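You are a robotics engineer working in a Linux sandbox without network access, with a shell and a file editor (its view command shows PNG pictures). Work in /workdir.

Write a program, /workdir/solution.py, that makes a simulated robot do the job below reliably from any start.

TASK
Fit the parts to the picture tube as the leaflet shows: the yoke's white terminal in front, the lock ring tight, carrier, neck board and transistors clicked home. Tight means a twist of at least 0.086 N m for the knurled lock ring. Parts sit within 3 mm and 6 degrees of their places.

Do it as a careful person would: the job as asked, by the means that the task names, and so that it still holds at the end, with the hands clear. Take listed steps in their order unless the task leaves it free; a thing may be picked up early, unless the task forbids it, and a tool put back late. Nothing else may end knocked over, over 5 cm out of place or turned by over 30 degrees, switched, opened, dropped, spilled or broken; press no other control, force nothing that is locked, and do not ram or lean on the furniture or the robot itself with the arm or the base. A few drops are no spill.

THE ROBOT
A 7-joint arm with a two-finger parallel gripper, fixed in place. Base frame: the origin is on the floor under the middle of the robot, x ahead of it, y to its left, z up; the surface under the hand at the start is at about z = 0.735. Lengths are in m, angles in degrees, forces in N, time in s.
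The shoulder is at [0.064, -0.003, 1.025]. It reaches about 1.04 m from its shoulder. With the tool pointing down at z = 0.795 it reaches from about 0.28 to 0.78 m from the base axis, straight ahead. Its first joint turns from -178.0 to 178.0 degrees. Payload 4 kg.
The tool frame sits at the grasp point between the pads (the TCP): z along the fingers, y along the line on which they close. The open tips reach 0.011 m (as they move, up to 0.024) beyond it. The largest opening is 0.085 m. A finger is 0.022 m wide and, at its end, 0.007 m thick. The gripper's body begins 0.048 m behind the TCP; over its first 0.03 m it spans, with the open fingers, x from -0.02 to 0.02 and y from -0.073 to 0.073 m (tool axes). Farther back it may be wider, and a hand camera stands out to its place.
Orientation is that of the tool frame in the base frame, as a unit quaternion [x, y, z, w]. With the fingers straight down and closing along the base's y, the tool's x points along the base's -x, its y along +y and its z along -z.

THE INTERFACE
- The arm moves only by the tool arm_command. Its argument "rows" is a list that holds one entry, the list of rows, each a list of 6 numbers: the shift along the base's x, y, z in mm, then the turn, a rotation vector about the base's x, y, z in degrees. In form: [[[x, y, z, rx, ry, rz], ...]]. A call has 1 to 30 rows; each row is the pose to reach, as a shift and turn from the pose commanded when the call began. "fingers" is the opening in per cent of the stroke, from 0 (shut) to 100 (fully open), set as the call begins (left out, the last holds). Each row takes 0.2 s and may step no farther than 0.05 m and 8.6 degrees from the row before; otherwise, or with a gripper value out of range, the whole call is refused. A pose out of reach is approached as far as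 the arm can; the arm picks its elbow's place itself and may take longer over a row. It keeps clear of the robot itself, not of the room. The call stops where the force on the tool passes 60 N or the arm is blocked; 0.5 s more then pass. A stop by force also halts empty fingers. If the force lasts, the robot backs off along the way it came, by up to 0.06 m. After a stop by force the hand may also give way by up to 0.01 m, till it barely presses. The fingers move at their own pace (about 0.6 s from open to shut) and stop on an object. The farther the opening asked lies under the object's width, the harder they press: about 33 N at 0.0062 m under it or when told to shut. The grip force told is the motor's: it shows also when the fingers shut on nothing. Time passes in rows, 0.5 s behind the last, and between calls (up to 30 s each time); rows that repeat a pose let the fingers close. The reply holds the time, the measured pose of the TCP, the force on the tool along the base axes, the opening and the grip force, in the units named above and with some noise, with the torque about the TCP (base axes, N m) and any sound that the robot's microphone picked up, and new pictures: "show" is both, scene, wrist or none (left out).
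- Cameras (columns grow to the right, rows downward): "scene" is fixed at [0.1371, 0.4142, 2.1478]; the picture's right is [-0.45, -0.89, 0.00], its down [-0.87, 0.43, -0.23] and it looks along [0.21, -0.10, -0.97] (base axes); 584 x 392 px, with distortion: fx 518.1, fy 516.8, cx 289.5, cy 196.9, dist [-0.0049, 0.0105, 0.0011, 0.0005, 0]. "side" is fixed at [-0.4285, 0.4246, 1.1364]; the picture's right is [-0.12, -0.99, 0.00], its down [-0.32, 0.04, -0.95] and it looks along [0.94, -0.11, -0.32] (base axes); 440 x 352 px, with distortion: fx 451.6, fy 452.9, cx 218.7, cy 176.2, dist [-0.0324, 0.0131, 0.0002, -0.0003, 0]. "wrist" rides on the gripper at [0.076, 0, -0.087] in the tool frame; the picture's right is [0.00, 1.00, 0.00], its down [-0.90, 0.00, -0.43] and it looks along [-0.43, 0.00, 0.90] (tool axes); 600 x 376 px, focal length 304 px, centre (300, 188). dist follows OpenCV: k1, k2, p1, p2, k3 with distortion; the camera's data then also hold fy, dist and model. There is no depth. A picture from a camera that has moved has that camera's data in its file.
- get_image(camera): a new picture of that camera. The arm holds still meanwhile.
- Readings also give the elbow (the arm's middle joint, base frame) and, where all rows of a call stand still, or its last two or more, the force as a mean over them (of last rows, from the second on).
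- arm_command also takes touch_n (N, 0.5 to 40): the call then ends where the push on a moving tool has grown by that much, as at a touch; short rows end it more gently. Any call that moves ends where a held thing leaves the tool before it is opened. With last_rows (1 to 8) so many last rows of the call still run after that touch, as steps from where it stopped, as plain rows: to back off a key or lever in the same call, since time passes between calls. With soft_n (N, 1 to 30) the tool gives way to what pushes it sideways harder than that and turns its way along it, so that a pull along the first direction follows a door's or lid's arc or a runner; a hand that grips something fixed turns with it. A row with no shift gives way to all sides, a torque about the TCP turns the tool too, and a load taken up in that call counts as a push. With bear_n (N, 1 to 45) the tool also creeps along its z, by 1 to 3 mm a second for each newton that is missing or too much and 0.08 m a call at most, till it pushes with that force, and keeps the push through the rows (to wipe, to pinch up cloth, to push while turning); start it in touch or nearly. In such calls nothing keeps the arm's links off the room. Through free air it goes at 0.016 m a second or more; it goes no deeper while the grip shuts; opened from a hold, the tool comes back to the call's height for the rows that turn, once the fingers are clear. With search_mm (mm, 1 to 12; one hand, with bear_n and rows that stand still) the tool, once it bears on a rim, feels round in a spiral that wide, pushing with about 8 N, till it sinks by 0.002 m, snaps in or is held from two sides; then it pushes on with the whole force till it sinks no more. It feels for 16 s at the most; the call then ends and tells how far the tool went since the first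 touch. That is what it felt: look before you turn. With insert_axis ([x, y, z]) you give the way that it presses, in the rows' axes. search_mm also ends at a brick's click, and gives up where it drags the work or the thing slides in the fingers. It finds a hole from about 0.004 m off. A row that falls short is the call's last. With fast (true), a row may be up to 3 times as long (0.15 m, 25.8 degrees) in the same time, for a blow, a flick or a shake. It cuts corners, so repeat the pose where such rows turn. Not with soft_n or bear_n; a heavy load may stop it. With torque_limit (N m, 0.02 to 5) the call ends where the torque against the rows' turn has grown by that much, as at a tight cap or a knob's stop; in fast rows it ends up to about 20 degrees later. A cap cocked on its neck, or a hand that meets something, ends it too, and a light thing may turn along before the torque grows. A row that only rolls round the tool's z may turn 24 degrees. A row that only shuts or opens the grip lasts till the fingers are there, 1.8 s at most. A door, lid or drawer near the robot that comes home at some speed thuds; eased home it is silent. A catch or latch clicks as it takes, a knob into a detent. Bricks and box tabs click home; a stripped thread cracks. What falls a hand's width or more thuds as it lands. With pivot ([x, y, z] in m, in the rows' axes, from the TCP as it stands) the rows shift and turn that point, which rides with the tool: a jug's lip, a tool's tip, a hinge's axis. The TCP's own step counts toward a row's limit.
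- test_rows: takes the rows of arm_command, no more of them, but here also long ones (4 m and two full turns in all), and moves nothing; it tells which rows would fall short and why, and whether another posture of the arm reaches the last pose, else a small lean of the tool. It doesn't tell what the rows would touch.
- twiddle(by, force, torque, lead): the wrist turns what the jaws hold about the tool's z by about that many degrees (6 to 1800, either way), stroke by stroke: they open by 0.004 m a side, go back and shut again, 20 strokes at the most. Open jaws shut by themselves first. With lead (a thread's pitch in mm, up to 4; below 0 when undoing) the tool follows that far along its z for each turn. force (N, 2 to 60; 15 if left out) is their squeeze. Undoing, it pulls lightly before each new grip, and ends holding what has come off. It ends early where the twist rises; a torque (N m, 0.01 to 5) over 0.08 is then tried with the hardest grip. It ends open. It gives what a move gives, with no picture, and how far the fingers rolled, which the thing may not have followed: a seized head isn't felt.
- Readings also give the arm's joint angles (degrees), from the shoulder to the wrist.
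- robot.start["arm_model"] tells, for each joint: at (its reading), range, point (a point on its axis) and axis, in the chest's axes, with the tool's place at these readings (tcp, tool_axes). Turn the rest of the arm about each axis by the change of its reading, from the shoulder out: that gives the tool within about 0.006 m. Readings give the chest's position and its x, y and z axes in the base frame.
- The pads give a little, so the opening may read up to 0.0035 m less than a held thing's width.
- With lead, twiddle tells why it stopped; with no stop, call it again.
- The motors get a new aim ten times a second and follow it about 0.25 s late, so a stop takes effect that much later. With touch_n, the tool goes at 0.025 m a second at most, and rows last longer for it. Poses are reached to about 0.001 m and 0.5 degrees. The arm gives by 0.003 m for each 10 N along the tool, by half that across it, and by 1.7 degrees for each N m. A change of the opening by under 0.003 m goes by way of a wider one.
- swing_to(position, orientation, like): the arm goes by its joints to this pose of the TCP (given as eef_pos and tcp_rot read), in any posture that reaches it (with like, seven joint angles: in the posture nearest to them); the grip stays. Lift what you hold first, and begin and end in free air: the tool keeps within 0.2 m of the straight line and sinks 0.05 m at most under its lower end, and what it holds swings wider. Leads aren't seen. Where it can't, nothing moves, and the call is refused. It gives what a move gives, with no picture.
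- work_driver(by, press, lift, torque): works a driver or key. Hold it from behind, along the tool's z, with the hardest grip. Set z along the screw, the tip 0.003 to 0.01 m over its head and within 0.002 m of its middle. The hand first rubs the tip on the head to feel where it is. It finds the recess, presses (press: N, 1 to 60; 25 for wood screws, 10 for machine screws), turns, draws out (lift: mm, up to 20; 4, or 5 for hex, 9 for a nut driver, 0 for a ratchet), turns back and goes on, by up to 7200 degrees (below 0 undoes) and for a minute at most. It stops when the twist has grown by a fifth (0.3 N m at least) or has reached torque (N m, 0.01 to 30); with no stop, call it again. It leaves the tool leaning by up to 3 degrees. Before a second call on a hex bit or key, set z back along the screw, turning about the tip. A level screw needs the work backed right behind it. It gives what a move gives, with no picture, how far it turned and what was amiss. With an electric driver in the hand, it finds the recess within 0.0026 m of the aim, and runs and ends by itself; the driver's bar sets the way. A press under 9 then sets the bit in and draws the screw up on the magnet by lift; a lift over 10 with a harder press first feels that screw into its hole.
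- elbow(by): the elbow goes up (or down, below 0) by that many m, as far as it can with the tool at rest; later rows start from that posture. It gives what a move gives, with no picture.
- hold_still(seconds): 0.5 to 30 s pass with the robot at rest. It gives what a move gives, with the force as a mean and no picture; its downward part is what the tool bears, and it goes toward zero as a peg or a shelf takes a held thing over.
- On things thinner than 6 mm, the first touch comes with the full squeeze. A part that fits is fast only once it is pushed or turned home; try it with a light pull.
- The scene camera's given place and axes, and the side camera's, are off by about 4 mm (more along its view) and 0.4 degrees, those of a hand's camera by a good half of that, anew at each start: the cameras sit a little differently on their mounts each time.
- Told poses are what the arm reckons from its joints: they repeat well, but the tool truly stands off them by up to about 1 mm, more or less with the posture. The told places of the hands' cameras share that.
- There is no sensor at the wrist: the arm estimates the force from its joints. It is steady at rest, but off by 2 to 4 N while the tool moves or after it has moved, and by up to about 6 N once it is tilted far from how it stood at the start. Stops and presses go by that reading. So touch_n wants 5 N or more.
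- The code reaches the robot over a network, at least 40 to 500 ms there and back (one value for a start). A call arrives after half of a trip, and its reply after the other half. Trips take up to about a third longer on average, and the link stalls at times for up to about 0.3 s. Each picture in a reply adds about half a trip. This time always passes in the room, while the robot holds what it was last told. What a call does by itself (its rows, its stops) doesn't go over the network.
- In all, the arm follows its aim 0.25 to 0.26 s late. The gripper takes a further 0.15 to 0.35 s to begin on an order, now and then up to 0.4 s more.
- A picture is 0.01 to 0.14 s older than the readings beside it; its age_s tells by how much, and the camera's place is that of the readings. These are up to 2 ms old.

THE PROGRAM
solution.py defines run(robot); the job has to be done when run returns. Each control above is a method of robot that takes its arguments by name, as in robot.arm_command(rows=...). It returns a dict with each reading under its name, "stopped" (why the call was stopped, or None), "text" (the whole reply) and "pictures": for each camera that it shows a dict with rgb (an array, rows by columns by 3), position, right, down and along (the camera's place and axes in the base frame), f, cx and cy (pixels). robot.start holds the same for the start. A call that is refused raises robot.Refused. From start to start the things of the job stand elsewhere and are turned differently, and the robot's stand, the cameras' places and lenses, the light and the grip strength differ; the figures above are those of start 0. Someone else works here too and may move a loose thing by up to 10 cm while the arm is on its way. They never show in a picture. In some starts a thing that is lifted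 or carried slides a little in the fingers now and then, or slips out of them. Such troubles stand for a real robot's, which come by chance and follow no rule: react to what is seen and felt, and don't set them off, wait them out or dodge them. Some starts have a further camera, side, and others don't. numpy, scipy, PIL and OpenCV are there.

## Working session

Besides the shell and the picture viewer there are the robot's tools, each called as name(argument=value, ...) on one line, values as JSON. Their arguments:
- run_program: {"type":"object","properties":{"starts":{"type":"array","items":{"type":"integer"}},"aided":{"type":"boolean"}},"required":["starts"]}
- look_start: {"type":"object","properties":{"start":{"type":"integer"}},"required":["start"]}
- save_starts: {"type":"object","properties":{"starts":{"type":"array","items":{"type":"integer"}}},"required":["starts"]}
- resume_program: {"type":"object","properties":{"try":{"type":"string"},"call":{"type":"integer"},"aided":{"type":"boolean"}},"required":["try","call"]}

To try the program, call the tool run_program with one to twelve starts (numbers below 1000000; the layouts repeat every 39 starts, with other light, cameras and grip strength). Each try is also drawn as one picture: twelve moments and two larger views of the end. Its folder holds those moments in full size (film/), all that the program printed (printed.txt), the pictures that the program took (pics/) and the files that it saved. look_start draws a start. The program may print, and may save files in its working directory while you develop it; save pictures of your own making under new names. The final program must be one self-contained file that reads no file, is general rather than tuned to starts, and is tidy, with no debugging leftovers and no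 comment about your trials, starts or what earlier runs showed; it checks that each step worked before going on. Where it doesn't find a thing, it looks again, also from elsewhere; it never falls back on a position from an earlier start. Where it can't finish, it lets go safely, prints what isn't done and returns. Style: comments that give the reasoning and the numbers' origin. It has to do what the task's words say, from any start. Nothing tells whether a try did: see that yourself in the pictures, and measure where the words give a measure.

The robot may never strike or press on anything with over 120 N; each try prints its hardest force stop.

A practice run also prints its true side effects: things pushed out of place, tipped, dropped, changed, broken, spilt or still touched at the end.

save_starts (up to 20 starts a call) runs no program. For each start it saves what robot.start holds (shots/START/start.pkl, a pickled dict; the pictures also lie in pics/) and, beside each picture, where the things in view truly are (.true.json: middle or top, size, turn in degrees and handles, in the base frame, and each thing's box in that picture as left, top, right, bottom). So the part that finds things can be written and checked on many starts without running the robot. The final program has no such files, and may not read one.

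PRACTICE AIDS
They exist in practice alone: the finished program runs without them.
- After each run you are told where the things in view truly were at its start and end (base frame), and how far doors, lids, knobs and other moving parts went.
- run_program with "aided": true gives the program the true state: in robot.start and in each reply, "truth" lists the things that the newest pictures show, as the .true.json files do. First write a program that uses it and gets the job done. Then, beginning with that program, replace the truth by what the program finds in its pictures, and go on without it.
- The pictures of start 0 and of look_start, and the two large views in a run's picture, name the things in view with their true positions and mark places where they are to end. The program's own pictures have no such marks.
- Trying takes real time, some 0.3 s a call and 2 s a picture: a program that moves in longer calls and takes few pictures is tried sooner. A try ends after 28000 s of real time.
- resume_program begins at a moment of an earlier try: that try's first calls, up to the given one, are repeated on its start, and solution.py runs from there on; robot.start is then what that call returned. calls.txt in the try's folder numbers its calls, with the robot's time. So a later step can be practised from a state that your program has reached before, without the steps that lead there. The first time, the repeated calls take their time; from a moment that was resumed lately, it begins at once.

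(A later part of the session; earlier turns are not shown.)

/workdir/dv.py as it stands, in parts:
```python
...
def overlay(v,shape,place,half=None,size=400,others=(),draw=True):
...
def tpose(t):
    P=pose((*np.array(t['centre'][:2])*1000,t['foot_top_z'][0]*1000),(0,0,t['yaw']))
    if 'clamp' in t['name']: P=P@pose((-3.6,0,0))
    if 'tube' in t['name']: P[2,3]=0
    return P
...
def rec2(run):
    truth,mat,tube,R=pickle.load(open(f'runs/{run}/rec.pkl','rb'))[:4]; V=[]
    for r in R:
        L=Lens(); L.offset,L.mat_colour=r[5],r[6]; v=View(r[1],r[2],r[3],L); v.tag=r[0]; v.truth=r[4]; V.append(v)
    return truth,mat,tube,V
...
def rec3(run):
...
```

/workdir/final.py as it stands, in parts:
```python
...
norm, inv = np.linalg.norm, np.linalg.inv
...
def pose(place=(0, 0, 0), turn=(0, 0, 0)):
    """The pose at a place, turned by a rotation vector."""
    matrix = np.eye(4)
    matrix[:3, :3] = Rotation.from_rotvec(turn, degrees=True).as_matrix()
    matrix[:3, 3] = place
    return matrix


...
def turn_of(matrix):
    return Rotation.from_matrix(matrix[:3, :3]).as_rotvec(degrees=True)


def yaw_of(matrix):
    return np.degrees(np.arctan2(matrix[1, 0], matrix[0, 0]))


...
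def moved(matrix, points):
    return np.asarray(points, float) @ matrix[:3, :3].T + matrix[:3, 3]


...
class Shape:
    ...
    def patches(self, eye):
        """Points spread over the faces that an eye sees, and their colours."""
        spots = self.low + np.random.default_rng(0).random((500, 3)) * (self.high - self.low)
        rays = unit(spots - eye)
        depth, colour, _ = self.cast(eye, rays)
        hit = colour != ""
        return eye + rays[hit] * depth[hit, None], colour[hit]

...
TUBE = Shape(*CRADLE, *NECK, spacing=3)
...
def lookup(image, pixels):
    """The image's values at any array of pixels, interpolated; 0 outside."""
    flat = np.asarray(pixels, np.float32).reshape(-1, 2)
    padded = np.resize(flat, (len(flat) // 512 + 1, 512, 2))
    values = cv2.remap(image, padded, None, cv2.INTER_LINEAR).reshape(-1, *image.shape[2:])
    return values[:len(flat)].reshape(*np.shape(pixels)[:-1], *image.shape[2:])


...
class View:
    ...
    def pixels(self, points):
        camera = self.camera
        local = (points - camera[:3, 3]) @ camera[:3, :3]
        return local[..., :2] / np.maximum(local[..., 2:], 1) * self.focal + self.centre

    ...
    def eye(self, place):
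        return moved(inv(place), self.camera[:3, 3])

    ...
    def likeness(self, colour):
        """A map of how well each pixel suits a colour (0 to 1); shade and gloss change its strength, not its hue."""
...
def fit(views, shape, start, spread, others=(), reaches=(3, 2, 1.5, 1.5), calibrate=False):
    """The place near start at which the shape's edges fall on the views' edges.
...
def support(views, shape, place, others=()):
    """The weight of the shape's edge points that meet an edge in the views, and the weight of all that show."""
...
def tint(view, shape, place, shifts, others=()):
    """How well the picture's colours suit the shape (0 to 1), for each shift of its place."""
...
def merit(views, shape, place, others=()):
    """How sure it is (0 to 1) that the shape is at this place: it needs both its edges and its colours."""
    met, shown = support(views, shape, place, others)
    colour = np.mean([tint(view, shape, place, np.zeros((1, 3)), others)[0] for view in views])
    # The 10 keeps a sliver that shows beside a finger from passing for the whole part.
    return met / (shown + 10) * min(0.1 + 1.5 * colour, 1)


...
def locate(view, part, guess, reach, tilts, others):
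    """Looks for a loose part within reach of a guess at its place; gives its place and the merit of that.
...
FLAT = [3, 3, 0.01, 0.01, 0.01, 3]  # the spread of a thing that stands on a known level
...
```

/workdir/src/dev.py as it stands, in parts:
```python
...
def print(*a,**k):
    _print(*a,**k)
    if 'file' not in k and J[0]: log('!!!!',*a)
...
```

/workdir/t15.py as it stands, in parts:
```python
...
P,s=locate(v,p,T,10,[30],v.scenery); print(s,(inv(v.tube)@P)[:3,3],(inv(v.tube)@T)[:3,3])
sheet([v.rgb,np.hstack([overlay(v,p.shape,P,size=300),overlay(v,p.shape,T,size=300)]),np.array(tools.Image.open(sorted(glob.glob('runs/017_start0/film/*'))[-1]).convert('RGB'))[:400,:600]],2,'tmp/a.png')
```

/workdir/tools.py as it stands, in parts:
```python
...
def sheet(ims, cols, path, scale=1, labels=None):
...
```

```bash
cd /workdir; for s in 62 74; do echo "## $s"; cut -c1-200 runs/018_start$s/log.txt | head; done; echo; echo "## 43"; sed -n '/== green transistor/,$p' runs/018_start43/log.txt | cut -c1-190 | head -40; echo "## 45"; sed -n '/== clamp/,$p' runs/018_start45/log.txt | cut -c1-220 | head -14
```

```text
## 62
   8.9   swing J [-14  20  -9  78   3  82   5]
  17.8   swing J [-14  20  -8  78   3  82   6]
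  29.3   swing J [-12  20  -6  77   2  83   6]
  30.4 !!!! Stopped: the tube was not found. Not done: yoke, clamp, carrier, black magnet ring, black magnet ring, white spacer, red magnet ring, red magnet ring, white spacer, blue magnet ring, blue 
## 74
   7.5   swing J [53 37 15 50 -9 94  4]
  15.7   swing J [52 37 13 50 -8 94  4]
  27.2   swing J [54 37 15 50 -9 94  4]
  28.1 !!!! Stopped: the tube was not found. Not done: yoke, clamp, carrier, black magnet ring, black magnet ring, white spacer, red magnet ring, red magnet ring, white spacer, blue magnet ring, blue 

## 43
 788.0 == green transistor
 788.0   plan w12 lean 0 roll -57 inpart [-0.   0.  36.3] y180.0 t0.0
 793.8   locate#68 10 [ 363.2 -109.2  751.9] y179.9 t0.0 0.39 [0.38, 0.38, 0.28, 0.4, 0.44] ERR[-2.  -0.4 -0.1] y0.0 truetilt 0
 793.8   plan w12 lean 0 roll -57 inpart [ 0.   0.  36.3] y180.0 t0.0
 806.9   fetched w 11.9 J [ 18  46  10  85 -10  50 -49]
 816.3   in_hand#69 True change [0.8 0.3 0. ] y0.5 t0.1 [0.36, 0.37] ERR[-0.5  1.4 -0.1] y0.8 truetilt 1
 816.3     track [-0.7  1.1  0. ] y0.2 t0.0 [0.55]
 825.0      > heard: snap
 825.0      > STOP row 11: the force on the tool changed by as much as was ask w 11.9 F [-0.6, 1.1, -3.8] at [  0.4  -6.  991.4]
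 825.0   release at [-0.1  0.3  0.8] y0.4 t0.2 F [-0.6, 1.1, -3.8]
 833.5     track [ 0.4 -0.7  0. ] y-0.2 t0.0 [0.56]
 833.5   inspect#70 True [-0.1 -0.4  0.1] y0.3 t0.2 [0.47, 0.48] ERR[-1.1 -0.2 -2.3] y0.5 truetilt 1
 833.5 == blue transistor
 833.5   plan w12 lean 0 roll 121 inpart [ 0.   0.  36.3] y-0.0 t0.0
 842.8   locate#71 10 [363.4 -71.4 742.1] y178.1 t29.5 0.42 [0.47, 0.34, 0.3, 0.47, 0.6] 
 842.8   plan w12 lean 2 roll 120 inpart [17.3  0.  38.5] y-0.0 t30.0
 856.0   fetched w 11.9 J [  3  53 -24  73  24  60 104]
 868.5   in_hand#72 True change [ 0.2 -0.1 -5.6] y-6.5 t20.1 [0.3, 0.71] 
 868.5     track [ 0.6 -0.4 -0. ] y0.0 t0.0 [0.48]
 871.6   in_hand#73 True change [-5.9  1.   7.4] y12.0 t0.1 [0.5, 0.76] 
 871.6     track [ 1.4  0.1 -0. ] y0.1 t0.0 [0.45]
 874.6   in_hand#74 True change [ 0.1 -0.   0.1] y0.0 t0.1 [0.74, 0.31] 
 874.6     track [ 0.3 -0.6  0. ] y-0.3 t0.0 [0.42]
 884.7   in_hand#75 True change [-0.1  0.  -0.1] y0.0 t0.2 [0.5, 0.33] 
 892.2 !!!! blue transistor: the tube has been moved
 900.5   in_hand#77 True change [-4.9 -0.4  6.5] y2.1 t0.7 [0.19, 0.45, 0.49, 0.74] 
 924.1 !!!! blue transistor: the tube was not found
 935.8   in_hand#81 True change [-6.2 -2.8  6.9] y-6.8 t0.7 [0.39, 0.38, 0.34, 0.29, 0.5] 
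 959.3 !!!! blue transistor: the tube was not found
 970.7   in_hand#85 True change [ 0.1 -0.1  0. ] y-0.2 t0.0 [0.37, 0.37, 0.35, 0.53, 0.37] 
 994.3 !!!! blue transistor: the tube was not found
1005.9   in_hand#89 True change [ 0.2 -0.2  0.1] y-0.4 t0.2 [0.39, 0.37, 0.34, 0.68, 0.36] 
1005.9     track [-2.7 -2.  -0. ] y0.2 t0.0 [0.44]
1008.1   in_hand#90 True change [-4.8 -0.4  5.8] y-1.1 t0.4 [0.45, 0.67] 
1008.1     track [ 0.4  0.  -0. ] y-0.0 t0.0 [0.45]
1010.3   in_hand#91 True change [ 0.   0.5 -0.1] y-0.0 t0.3 [0.69, 0.67] 
1010.3     track [-0.1 -0.2 -0. ] y0.0 t0.0 [0.43]
1022.4   in_hand#92 True change [ 0.1 -0.3  0.1] y0.1 t0.1 [0.69, 0.71] 
1029.8 !!!! blue transistor: the tube has been moved
1037.7   in_hand#94 True change [-6.   0.2  7.1] y-0.2 t0.4 [0.12, 0.46, 0.46, 0.69] 
## 45
  90.0 == clamp
  90.0   plan None
  96.8   locate#12 10 [259.1 139.9 743.8] y-148.6 t31.8 0.65 [0.44, 0.54, 0.58, 0.7, 0.75] ERR[-1.3 -2.  12.8] y0.4 truetilt 32
  96.8     turn 1 0 lead 9.0
  96.8   plan None
 112.0 survey: missing ['clamp']
 157.7 survey: missing ['white spacer', 'white spacer', 'blue magnet ring', 'green transistor']
 157.7   plan w40.8 lean 60 roll 59 inpart [ 3.4 -6.2 26.7] y-90.0 t30.0
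 189.1   locate#25 10 [ 642.1 -189.6  746. ] y163.5 t0.0 0.03 [0.03, 0.03, 0.05, 0.07] ERR[ 381.6 -331.5   15. ] y-47.5 truetilt 32
 189.1   locate#25 50 [ 654.3 -261.6  746. ] y163.5 t0.0 0.04 [0.04, 0.05, 0.07, 0.07] ERR[ 393.8 -403.4   15. ] y-47.5 truetilt 32
 206.2 survey: missing ['white spacer', 'white spacer', 'blue magnet ring']
 206.2   plan None
 221.2   locate#29 10 [ 141. -259.  746.] y-5.1 t0.0 0.11 [0.11, 0.12, 0.16, 0.12, 0.15] ERR[-119.5 -400.8   15. ] y143.9 truetilt 32
 221.2   locate#29 50 [ 166.1 -256.7  762.6] y71.0 t95.1 0.19 [0.11, 0.16, 0.17, 0.28, 0.29] ERR[ -94.4 -398.6   31.6] y-140.0 truetilt 32
```

```bash
cd /workdir && cat > t16.py <<'E'
from dv import *
ims=[]
for run in ('018_start62','018_start74'):
    truth,mat,tube,V=rec2(run); T=tpose(truth[0])
    print(run,len(V),(inv(T)@mat)[:3,3],yaw_of(inv(T)@mat))
    for v in V[:2]:
        print(v.lens.mat_colour)
        P=fit([v],TUBE,T,FLAT); met,sh=support([v],TUBE,P); print('edge',met/sh,'col',tint(v,TUBE,P,np.zeros((1,3))),merit([v],TUBE,P))
        pts,cols=TUBE.patches(v.eye(P))
        for c in set(cols):
            px=v.pixels(moved(P,pts[cols==c])); print(c,np.median(lookup(v.tones,px),0),lookup(v.likeness(c),px).mean())
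    ims.append(V[0].rgb)
sheet(ims,2,'tmp/a.png')
E
python t16.py
```

```text
018_start62 3 [-10. -52.   0.] 0.0
[105. 120. 135.]
edge 0.40707006065148116 col [0.6] 0.39189681131480575
cradle [-0.22 -0.14 -0.38] 0.7295344
glass [ 0.   -0.   -0.58] 0.79036653
black [-0.03  0.   -0.23] 0.26122856
[140. 160. 176.]
edge 0.40716629054638026 col [0.73] 0.3940072615728714
cradle [-0.23 -0.11 -0.56] 0.7390141
glass [ 0.01  0.02 -0.75] 0.79308534
black [-0.01  0.01 -0.59] 0.6052205
018_start74 3 [  3.28 -53.35   0.  ] 1.0000000000000144
[105. 120. 135.]
edge 0.4169715403964148 col [0.57] 0.3874374843155189
cradle [-0.17 -0.25 -0.65] 0.64534277
glass [ 0.08 -0.09 -0.82] 0.4355095
black [ 0.09 -0.11 -0.77] 0.7286512
[123. 130. 131.]
edge 0.39476504546549784 col [0.87] 0.38199094807335066
cradle [-0.25 -0.15 -0.81] 0.8552404
glass [ 0.    0.01 -0.99] 0.7693499
black [ 0.03  0.01 -0.9 ] 0.97641337
```

```bash
cd /workdir && cat > t16.py <<'E'
from dv import *
ims=[]
for run in ('018_start62','018_start74','018_start77'):
    truth,mat,tube,V=rec2(run); T=tpose(truth[0]); v=V[0]
    P=fit([v],TUBE,T,FLAT); ims.append(overlay(v,TUBE,P,size=500))
sheet(ims,3,'tmp/a.png')
for run in sorted(glob.glob('runs/01[678]*')):
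    truth,mat,tube,V=rec2(run[5:]); T=tpose(truth[0]); v=V[0]
    if len(V)>5: v.lens.mat_colour=V[4].lens.mat_colour
    P=fit([v],TUBE,T,FLAT); Q=fit([v],TUBE,T,[3,3,5,1,1,3]); print(run[5:],round(merit([v],TUBE,P),2),round(merit([v],TUBE,Q),2),(Q-T)[:3,3],end=' | ')
    if len(V)>5:
        for w in V[:5]: w.lens=V[5].lens
        print(round(merit(V[:5],TUBE,rec3(run[5:])[5].tube),2))
    else: print()
E
python t16.py
```

```text
016_start10 0.78 0.8 [0.83 2.63 0.49] | 0.81
016_start15 0.74 0.65 [-3.41 12.2   1.45] | 0.8
016_start27 0.68 0.76 [ -1.5  -10.82   0.95] | 0.82
016_start32 0.75 0.79 [-0.94  4.53 -0.82] | 0.79
017_start0 0.76 0.8 [-0.44 -0.89 -2.35] | 0.82
017_start10 0.77 0.79 [0.13 2.56 0.25] | 0.81
017_start25 0.76 0.67 [ 10.61 -11.9    0.67] | 0.79
017_start27 0.67 0.76 [ -0.92 -10.59   0.96] | 0.8
018_start43 0.52 0.65 [ -0.27 -11.74  -5.36] | 0.7
018_start45 0.77 0.82 [-3.6   2.87  1.25] | 0.84
018_start55 0.73 0.74 [3.05 2.16 0.04] | 0.79
018_start58 0.61 0.71 [ 1.02  5.55 -2.25] | 0.77
018_start62 0.39 0.73 [ 4.38  4.23 -5.93] | 
018_start67 0.73 0.76 [ 2.32 -3.12  0.68] | 0.79
018_start69 0.66 0.79 [ 5.99 -1.65 -1.87] | 0.82
018_start72 0.45 0.47 [3.95 0.32 1.12] | 0.81
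018_start73 0.75 0.82 [ 2.5   3.31 -1.81] | 0.82
018_start74 0.39 0.77 [-0.35 -3.61 -5.64] | 
018_start75 0.74 0.77 [ 4.35  1.19 -0.49] | 0.8
018_start77 0.79 0.81 [ 0.66  3.84 -1.  ] | 0.84
```

View /workdir/tmp/a.png

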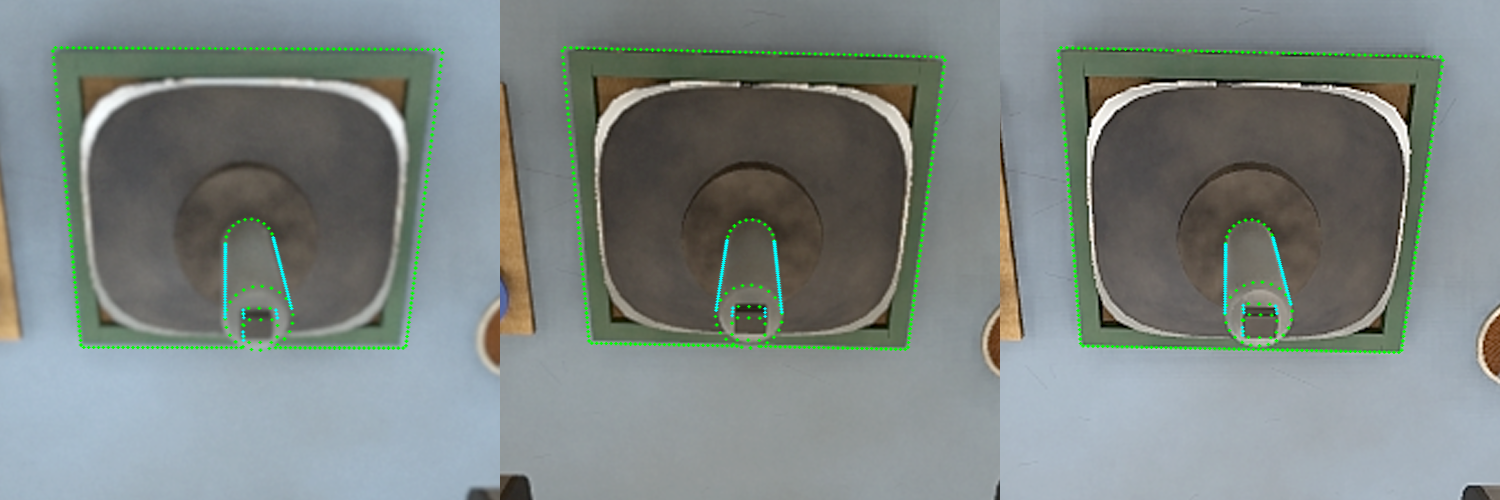

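```bash
cd /workdir && cat > t16.py <<'E'
from dv import *
import final
for run in sorted(glob.glob('runs/018*')):
    truth,mat,tube,V=rec2(run[5:])
    if len(V)<6: continue
    tube=rec3(run[5:])[5].tube; L=V[5].lens; W=V[:5]
    for w in W: w.lens=L
    o=L.offset.copy(); m0=merit(W,TUBE,tube); 
    P=fit(W,TUBE,tube,[5,5,.01,.01,.01,2],(),(4,3,2,1.5,1.5),True); o1=L.offset.copy(); m1=merit(W,TUBE,P)
    print(run[5:],o[:3,3],turn_of(o),round(m0,2),'|',o1[:3,3],turn_of(o1),round(m1,2),(inv(tube)@P)[:2,3],[round(merit([w],TUBE,P),2) for w in W], W[0].focal)
V=rec3('018_start43'); ims=[]
for k in (68,71,72,73,74):
    v=V[k]; p=v.part
    if v.held is not None: P=V[k+1].tool@V[k+1].held if k<74 else v.tool@v.held; P=v.tool@V[k+1].held
    else: P=V[k+1].tool@V[k+1].held if False else locate(v,p,v.place if v.place is not None else v.tube@pose((364,-110 if k==68 else -71,752)),10,[30],v.scenery)[0]
    ims+= [overlay(v,p.shape,P,half=45,size=300,draw=False),overlay(v,p.shape,P,half=45,size=300)]
sheet(ims,4,'tmp/a.png')
E
python t16.py
```

```text
018_start43 [ 1.58  0.49 -6.78] [-0.02 -0.27 -0.21] 0.7 | [ 1.53  0.57 -6.8 ] [-0.01 -0.26 -0.21] 0.7 [0.1  0.03] [np.float64(0.55), np.float64(0.73), np.float64(0.66), np.float64(0.74), np.float64(0.82)] 304.3
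018_start45 [2.94 0.22 2.7 ] [ 0.04  0.19 -0.02] 0.84 | [2.92 0.24 2.71] [ 0.04  0.19 -0.01] 0.84 [0.05 0.07] [np.float64(0.79), np.float64(0.83), np.float64(0.77), np.float64(0.85), np.float64(0.9)] 304.3
018_start55 [ 1.17 -0.51  0.8 ] [-0.07 -0.19  0.09] 0.79 | [ 1.18 -0.46  0.81] [-0.07 -0.19  0.09] 0.79 [0.01 0.13] [np.float64(0.72), np.float64(0.81), np.float64(0.69), np.float64(0.79), np.float64(0.87)] 304.3
018_start58 [-0.52  0.91 -3.37] [ 0.03  0.27 -0.23] 0.77 | [-0.54  0.92 -3.37] [ 0.03  0.28 -0.24] 0.77 [-0.   -0.01] [np.float64(0.67), np.float64(0.79), np.float64(0.7), np.float64(0.8), np.float64(0.82)] 304.3
018_start67 [ 0.78  0.02 -0.46] [ 0.13 -0.17  0.11] 0.79 | [ 0.76  0.01 -0.46] [ 0.13 -0.17  0.12] 0.79 [ 0.07 -0.04] [np.float64(0.72), np.float64(0.83), np.float64(0.69), np.float64(0.78), np.float64(0.86)] 304.3
018_start69 [-1.28 -0.48 -2.74] [-0.13 -0.28  0.14] 0.82 | [-1.28 -0.47 -2.75] [-0.13 -0.28  0.15] 0.82 [0.05 0.02] [np.float64(0.75), np.float64(0.83), np.float64(0.73), np.float64(0.82), np.float64(0.89)] 304.3
018_start72 [-1.13 -3.81 -0.32] [ 0.18 -0.11  0.  ] 0.81 | [-1.13 -3.83 -0.32] [ 0.17 -0.11  0.  ] 0.81 [ 0.   -0.07] [np.float64(0.71), np.float64(0.83), np.float64(0.76), np.float64(0.84), np.float64(0.85)] 304.3
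018_start73 [ 0.46  1.42 -0.38] [-0.1  -0.07  0.14] 0.82 | [ 0.47  1.61 -0.45] [-0.06 -0.07  0.16] 0.83 [ 0.04 -0.04] [np.float64(0.79), np.float64(0.85), np.float64(0.76), np.float64(0.84), np.float64(0.81)] 304.3
018_start75 [-0.84  2.72  0.73] [-0.02  0.11 -0.39] 0.8 | [-0.87  2.74  0.73] [-0.02  0.12 -0.41] 0.8 [0.04 0.01] [np.float64(0.74), np.float64(0.82), np.float64(0.71), np.float64(0.8), np.float64(0.85)] 304.3
018_start77 [ 1.86  2.23 -0.43] [-0.17  0.01 -0.02] 0.84 | [ 1.87  2.2  -0.44] [-0.17  0.01 -0.02] 0.84 [-0.03 -0.07] [np.float64(0.8), np.float64(0.84), np.float64(0.75), np.float64(0.84), np.float64(0.87)] 304.3
```

View /workdir/tmp/a.png

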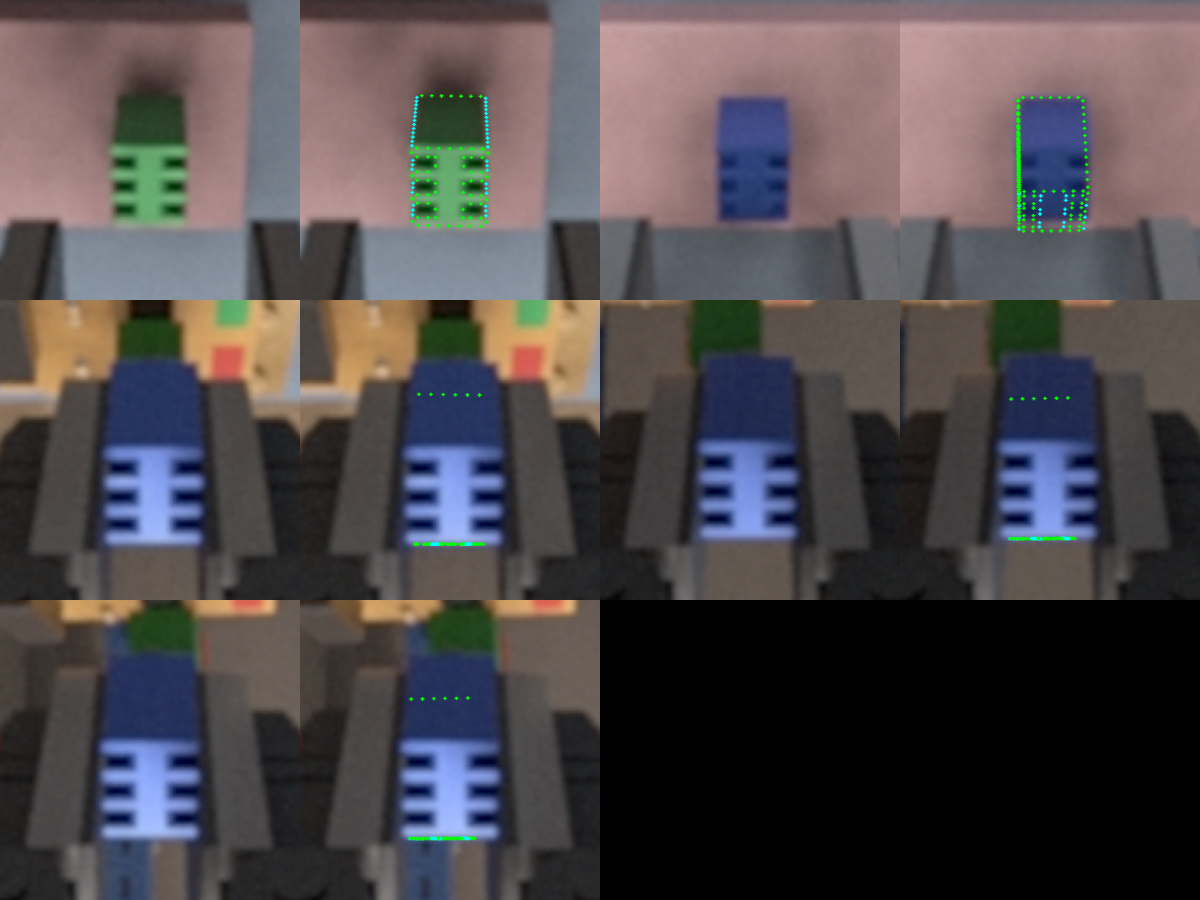

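```bash
cd /workdir; ls; wc -l src/*.py; cat build.sh; cat src/10_base.py
```

```text
build.sh
cal1.py
dv.py
e1.py
e2.py
e3.py
e4.py
e5.py
e6.py
e7.py
explib.py
final.py
fitlib.py
lg.sh
m2.py
pics
probe.py
runs
shots
solution.py
src
start0
sub.py
t1.py
t10.py
t11.py
t12.py
t13.py
t14.py
t15.py
t16.py
t2.py
t3.py
t4.py
t5.py
t6.py
t7.py
t8.py
t9.py
tmp
tools.py
v1.py
   75 src/10_base.py
  224 src/20_models.py
  401 src/30_vision.py
  169 src/40_arm.py
  511 src/50_job.py
   97 src/dev.py
 1477 total
#!/bin/bash
cd /workdir
cat src/[0-9]*.py > final.py
if [ "$1" = dev ]; then cat final.py src/dev.py > solution.py; elif [ "$1" = final ]; then cp final.py solution.py; fi
python -c "import final"
"""Fit yoke, clamp, carrier, rings, neck board and transistors to the picture tube.

Every part is described as a few boxes and pipes.  Fitting the edges of such a model to the wrist
camera's pictures tells where the part lies, how it sits in the fingers and how it sits on the tube.
Lengths are in mm and angles in degrees; a pose is a 4 x 4 matrix.  The tube's frame has its origin on
the floor under the neck, x to the robot's right and y away from the robot, so "in front" is -y.
"""
from collections import namedtuple
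from dataclasses import dataclass
from functools import cached_property
from itertools import product

import cv2
import numpy as np
from scipy.spatial.transform import Rotation

norm, inv = np.linalg.norm, np.linalg.inv


# ---------------------------------------------------------------------------------------- geometry

def pose(place=(0, 0, 0), turn=(0, 0, 0)):
    """The pose at a place, turned by a rotation vector."""
    matrix = np.eye(4)
    matrix[:3, :3] = Rotation.from_rotvec(turn, degrees=True).as_matrix()
    matrix[:3, 3] = place
    return matrix


def spin(angle):
    return pose(turn=(0, 0, angle))


def raised(matrix, by):
    return pose((0, 0, by)) @ matrix


def turn_of(matrix):
    return Rotation.from_matrix(matrix[:3, :3]).as_rotvec(degrees=True)


def yaw_of(matrix):
    return np.degrees(np.arctan2(matrix[1, 0], matrix[0, 0]))


def tilt_of(matrix):
    return np.degrees(np.arccos(np.clip(matrix[2, 2], -1, 1)))


def alike(one, other):
    """Whether two poses are within 10 mm and 20 degrees of each other."""
    return norm((one - other)[:3, 3]) < 10 and norm(turn_of(one @ inv(other))) < 20


def wrap(angle, period=360):
    return (angle + period / 2) % period - period / 2


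def moved(matrix, points):
    return np.asarray(points, float) @ matrix[:3, :3].T + matrix[:3, 3]


def unit(vectors):
    return vectors / (norm(vectors, axis=-1, keepdims=True) + 1e-12)


def steps(half, step):
    """Values a step apart from -half to half, with 0 among them."""
    return np.arange(-(half // step), half // step + 1) * step


def grid(*axes):
    return np.stack(np.meshgrid(*axes, indexing="ij"), -1).reshape(-1, len(axes)).astype(float)
```

```bash
cd /workdir; cat src/20_models.py
```

```text
# ------------------------------------------------------------------------------------------ shapes

# A box has no bore; a pipe stands on the z axis and has one (0 for a rod).  A solid that is not
# sharp only stands in for a curved surface: it hides what is behind it but has no edges to look for.
Solid = namedtuple("Solid", "low high bore colour sharp")


def box(colour, x, y, z, sharp=True):
    """x, y and z are spans; a single number is a span of that half width about 0."""
    low, high = np.array([span if np.ndim(span) else (-span, span) for span in (x, y, z)], float).T
    return Solid(low, high, None, colour, sharp)


def pipe(colour, bore, radius, z, sharp=True):
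    return box(colour, radius, radius, z, sharp)._replace(bore=bore)


def chord(eye, rays, radius):
    """How far along each ray it enters and leaves an endless cylinder about the z axis."""
    a = (rays[:, :2] ** 2).sum(1) + 1e-12
    b = rays[:, :2] @ eye[:2]
    square = b * b - a * (eye[:2] @ eye[:2] - radius ** 2)
    half = np.where(square > 0, np.sqrt(np.abs(square)), -1e6)
    return (-b - half) / a, (-b + half) / a


class Shape:
    """Edges are sampled at this spacing.  From over 250 away, a shape with fine detail looks like its rough one."""

    def __init__(self, *solids, spacing=2.0, rough=None):
        self.solids, self.rough = solids, rough
        self.low = np.min([s.low for s in solids], 0)
        self.high = np.max([s.high for s in solids], 0)
        self.middle = (self.low + self.high) / 2
        self.spacing = spacing

    def along(self, low, high):
        count = max(1, int((high - low) / self.spacing))
        return low + (np.arange(count) + 0.5) * (high - low) / count

    @cached_property
    def edges(self):
        """Points on all rims and box edges, and the edges' directions there."""
        points, directions = [], []
        for s in (s for s in self.solids if s.sharp):
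            ends = np.transpose([s.low, s.high])
            if s.bore is None:
                for axis in range(3):
                    points.append(grid(*[self.along(*ends[k]) if k == axis else ends[k] for k in range(3)]))
                    directions.append(np.tile(np.eye(3)[axis], (len(points[-1]), 1)))
                continue
            for radius, z in product({s.bore, s.high[0]} - {0}, ends[2]):
                a = self.along(0, 2 * np.pi * radius) / radius
                points.append(np.stack([radius * np.cos(a), radius * np.sin(a), 0 * a + z], 1))
                directions.append(np.stack([-np.sin(a), np.cos(a), 0 * a], 1))
        return np.concatenate(points), np.concatenate(directions)

    def cast(self, eye, rays):
        """For each unit ray: the distance to the first solid, that solid's colour and which face is hit."""
        depth, colour, face = np.full(len(rays), 1e6), np.full(len(rays), "", "U8"), np.zeros(len(rays), int)
        slope = 1 / np.where(np.abs(rays) < 1e-9, 1e-9, rays).T
        for s in self.solids:
            a, b = (s.low - eye)[:, None] * slope, (s.high - eye)[:, None] * slope
            near, far = np.minimum(a, b), np.maximum(a, b)
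            if s.bore is not None:
                near[:2], far[:2] = chord(eye, rays, s.high[0])
            enter, side = near.max(0), near.argmax(0)
            if s.bore:
                first, last = chord(eye, rays, s.bore)
                hollow = (first < enter) & (enter < last)
                enter, side = np.where(hollow, last, enter), np.where(hollow, 3, side)
            hit = (enter < far.min(0)) & (enter < depth)
            depth[hit], colour[hit], face[hit] = enter[hit], s.colour, side[hit]
        return depth, colour, face

    @cached_property
    def body(self):
        """The round solids, without the tab, lug or terminal."""
        return Shape(*[s for s in self.solids if s.bore is not None])

    def outline(self, eye):
        """The edge points that an eye sees, their directions and their weights.

        An edge shows where two rays that pass just either side of it meet different things.  A crease
        within one colour depends on the light, so it counts less.
        """
        if self.rough and norm(eye) > 250:
            return self.rough.outline(eye)
        points, directions = ([part] for part in self.edges)
        distance = norm(eye[:2])
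        for s in self.solids:
            if s.sharp and s.bore is not None and distance > s.high[0]:
                for a in np.arctan2(eye[1], eye[0]) + np.arccos(s.high[0] / distance) * np.array([1, -1]):
                    points.append(grid([s.high[0] * np.cos(a)], [s.high[0] * np.sin(a)], self.along(s.low[2], s.high[2])))
                    directions.append(np.tile([0.0, 0, 1], (len(points[-1]), 1)))
        points, directions = np.concatenate(points), np.concatenate(directions)
        aside = 0.005 * unit(np.cross(directions, points - eye))
        both = self.cast(eye, unit(np.concatenate([points + aside, points - aside]) - eye))
        depth, colour, face = (values.reshape(2, -1) for values in both)
        step = (colour[0] != colour[1]) | (np.abs(depth[0] - depth[1]) > 0.8)
        weight = np.where(step, 1.0, 0.7 * (face[0] != face[1]))
        seen = (weight > 0) & (np.abs(depth - norm(points - eye, axis=1)).min(0) < 1.5)
        return points[seen], directions[seen], weight[seen]

    def patches(self, eye):
        """Points spread over the faces that an eye sees, and their colours."""
        spots = self.low + np.random.default_rng(0).random((500, 3)) * (self.high - self.low)
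        rays = unit(spots - eye)
        depth, colour, _ = self.cast(eye, rays)
        hit = colour != ""
        return eye + rays[hit] * depth[hit, None], colour[hit]

    def gap(self, points):
        """How far each point is from the nearest solid (0 inside); bores count as filled."""
        gaps = []
        for s in self.solids:
            out = np.maximum(np.maximum(s.low - points, points - s.high), 0)
            if s.bore is not None:
                out[:, 0], out[:, 1] = np.maximum(norm(points[:, :2], axis=1) - s.high[0], 0), 0
            gaps.append(norm(out, axis=1))
        return np.min(gaps, 0)


# Heights above the floor and all sizes below were measured in calibrated pictures of the wrist camera.
BENCH, MAT, PEG_BOARD, NECK_TOP = 735, 746, 754, 951

CRADLE = [box("cradle", 99.4, 82.4, (750.5, 766.4)), box("glass", 84, 68, (766, 790), False)]
NECK = [pipe("glass", 0, 11.3, (838, 939.7)), box("black", 5.35, 3.85, (940, NECK_TOP))]
TUBE = Shape(*CRADLE, *NECK, spacing=3)
MAT_SHAPE = Shape(box("mat", 430, 190, (BENCH, MAT)), spacing=12)
# These three are only there to keep the hand off.
FUNNEL = Shape(box("glass", 84, 68, (766, 800)), box("glass", 62, 52, (800, 820)), pipe("glass", 0, 35, (820, 836)))
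TABLE = Shape(box("wood", 2000, 2000, (0, BENCH)))
LEAFLET = Shape(box("white", 430, (0, 30), (0, 300)))

YOKE = Shape(pipe("cream", 22, 32, (2, 5)),
             *[pipe("copper", 11.5, 28 - 1.2 * k, (5 + 4.7 * k, 9.7 + 4.7 * k), False) for k in range(4)],
             pipe("black", 11.5, 23, (23.7, 42.6)), pipe("cream", 11.5, 21, (42.6, 46)),
             box("white", 12, (-27, -22), (26.5, 39.5)))
CLAMP = Shape(pipe("metal", 11.6, 17, (0, 10)), box("metal", (15, 23.8), 3.3, (0, 10)),
              box("metal", (18.5, 23.5), (-7, -3.3), (2.5, 7.5), False), spacing=1.5)
CARRIER = Shape(pipe("cream", 11.5, 21, (0, 4)), pipe("cream", 11.5, 14.4, (4, 39)), pipe("cream", 11.5, 13.2, (39, 42)))
SPACER = Shape(pipe("white", 14.8, 21, (0, 3)))
LOCK_RING = Shape(pipe("orange", 14.8, 21, (0, 10)))
BOARD = Shape(box("board", 33, 26, (10.4, 12)), pipe("black", 0, 11, (0, 10.4), False),
              box("black", 14.5, (16, 24), (12, 21.3)),
              *[box("black", (x - 6.55, x + 6.55), (-10.1, -1.9), (12, 18.2)) for x in (-22, 0, 22)],
              *[box(colour, (x - 8, x + 8), (-24, -18), (12, 12.1))
                for colour, x in (("red", -22), ("green", 0), ("blue", 22))])


def magnet_ring(colour):
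    return Shape(pipe(colour, 14.8, 21, (0, 3)),
                 *[box(colour, 3.75, y, (0, 3)) for y in ((-27, -20), (20, 27))], spacing=1.5)


def transistor(colour):
    """Four fins on a web; the plug under them is 6 long."""
    fins = [box(colour, (x - 0.75, x + 0.75), 5.9, (6, 26)) for x in np.linspace(-6.2, 6.2, 4)]
    return Shape(*fins, box(colour, 6.2, 2.2, (6, 26)), box(colour, 4.5, 2, (0, 6), False), spacing=1.5,
                 rough=Shape(box(colour, 6.4, 5, (6, 26)), spacing=1))


# ------------------------------------------------------------------------------------------- parts

# heading: where the camera's side of the hand points in the part's frame (the fingers close across it);
# middle: the x of the point midway between the pads; cost: how much less sure this grip is.
Grip = namedtuple("Grip", "heading width middle cost")


def grips(width, headings, play=(0,), middle=0, cost=0):
    return [Grip(heading + side * off, width, middle, cost + off / 4)
            for heading in headings for off in play for side in ({1, -1} if off else {1})]


@dataclass(eq=False)
class Part:
    name: str
    shape: Shape
    seat: tuple  # where its foot belongs in the tube's frame
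    period: int  # it looks the same after a turn by this much; 0 if round
    grips: list
    tips: tuple  # the fingertips' height over its foot, best first; the last serves on the tube
    level: float = MAT  # the height of its foot as laid out
    holder: Shape = None  # what it is laid out on, if not the mat
    clicks: bool = False
    angular: bool = False
    thread: float = 0  # how far it has to be screwed down

    @property
    def marked(self):
        """Whether it is round but for a mark (a tab, lug or terminal) that alone tells its turn."""
        return self.period and not self.angular

    def spread(self, across, along, tilt, turn):
        """A spread for fit; a mark is too small to turn a round part by, which is left to best_turn."""
        return [across, across, along, tilt, tilt, turn if self.angular else 0.01]


def leaflet():
    """The parts in the leaflet's order.  Each shape is drawn the way round that the leaflet shows."""
    all_round = range(0, 360, 15)
    peg = Shape(box("wood", 36, 46, (-18, -10)), pipe("wood", 0, 17, (-10, 3)))
    foam = Shape(box("foam", 19, 19, (-6, 5.6)))
    # The play of a grip is how far the hand can turn before a pad 22 wide meets the tab, lug or terminal.
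    parts = [Part("yoke", YOKE, (0, 0, 838), 360, grips(46, (90, 270), (0, 15, 30)), (36, 38.5, 43.3)),
             Part("clamp", CLAMP, (0, 0, 884), 360,
                  grips(34, (0, 180), (0, 12, 24)) + grips(40.8, (90, 270), (0, 8), 3.4, 15), (1.5, 3.5, 5.5)),
             Part("carrier", CARRIER, (0, 0, 894), 0, grips(28.8, all_round), (27, 31), clicks=True)]
    shapes = {colour: magnet_ring(colour) for colour in ("black", "red", "blue")} | {"white": SPACER}
    for k, colour in enumerate("black black white red red white blue blue".split()):
        name, period, holds = ("spacer", 0, grips(42, all_round)) if colour == "white" \
            else ("magnet ring", 180, grips(42, (90, 270), (0, 12, 24, 36)))
        parts.append(Part(f"{colour} {name}", shapes[colour], (0, 0, 898 + 3 * k), period, holds,
                          (-3.5, -2, 0.8), 764, peg))
    parts.append(Part("lock ring", LOCK_RING, (0, 0, 922), 0, grips(42, all_round), (2, 4), thread=6))
    parts.append(Part("neck board", BOARD, (0, 0, 942), 360, grips(52, (0, 180)) + grips(66, (90, 270), cost=10),
                      (4, 6), clicks=True, angular=True))
    for colour, x in (("red", -22), ("green", 0), ("blue", 22)):
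        parts.append(Part(f"{colour} transistor", transistor(colour), (x, -6, 954.5), 180,
                          grips(12, (0, 180)) + grips(14, (90, 270), cost=10), (12, 15, 18), 752, foam, True, True))
    return parts
```

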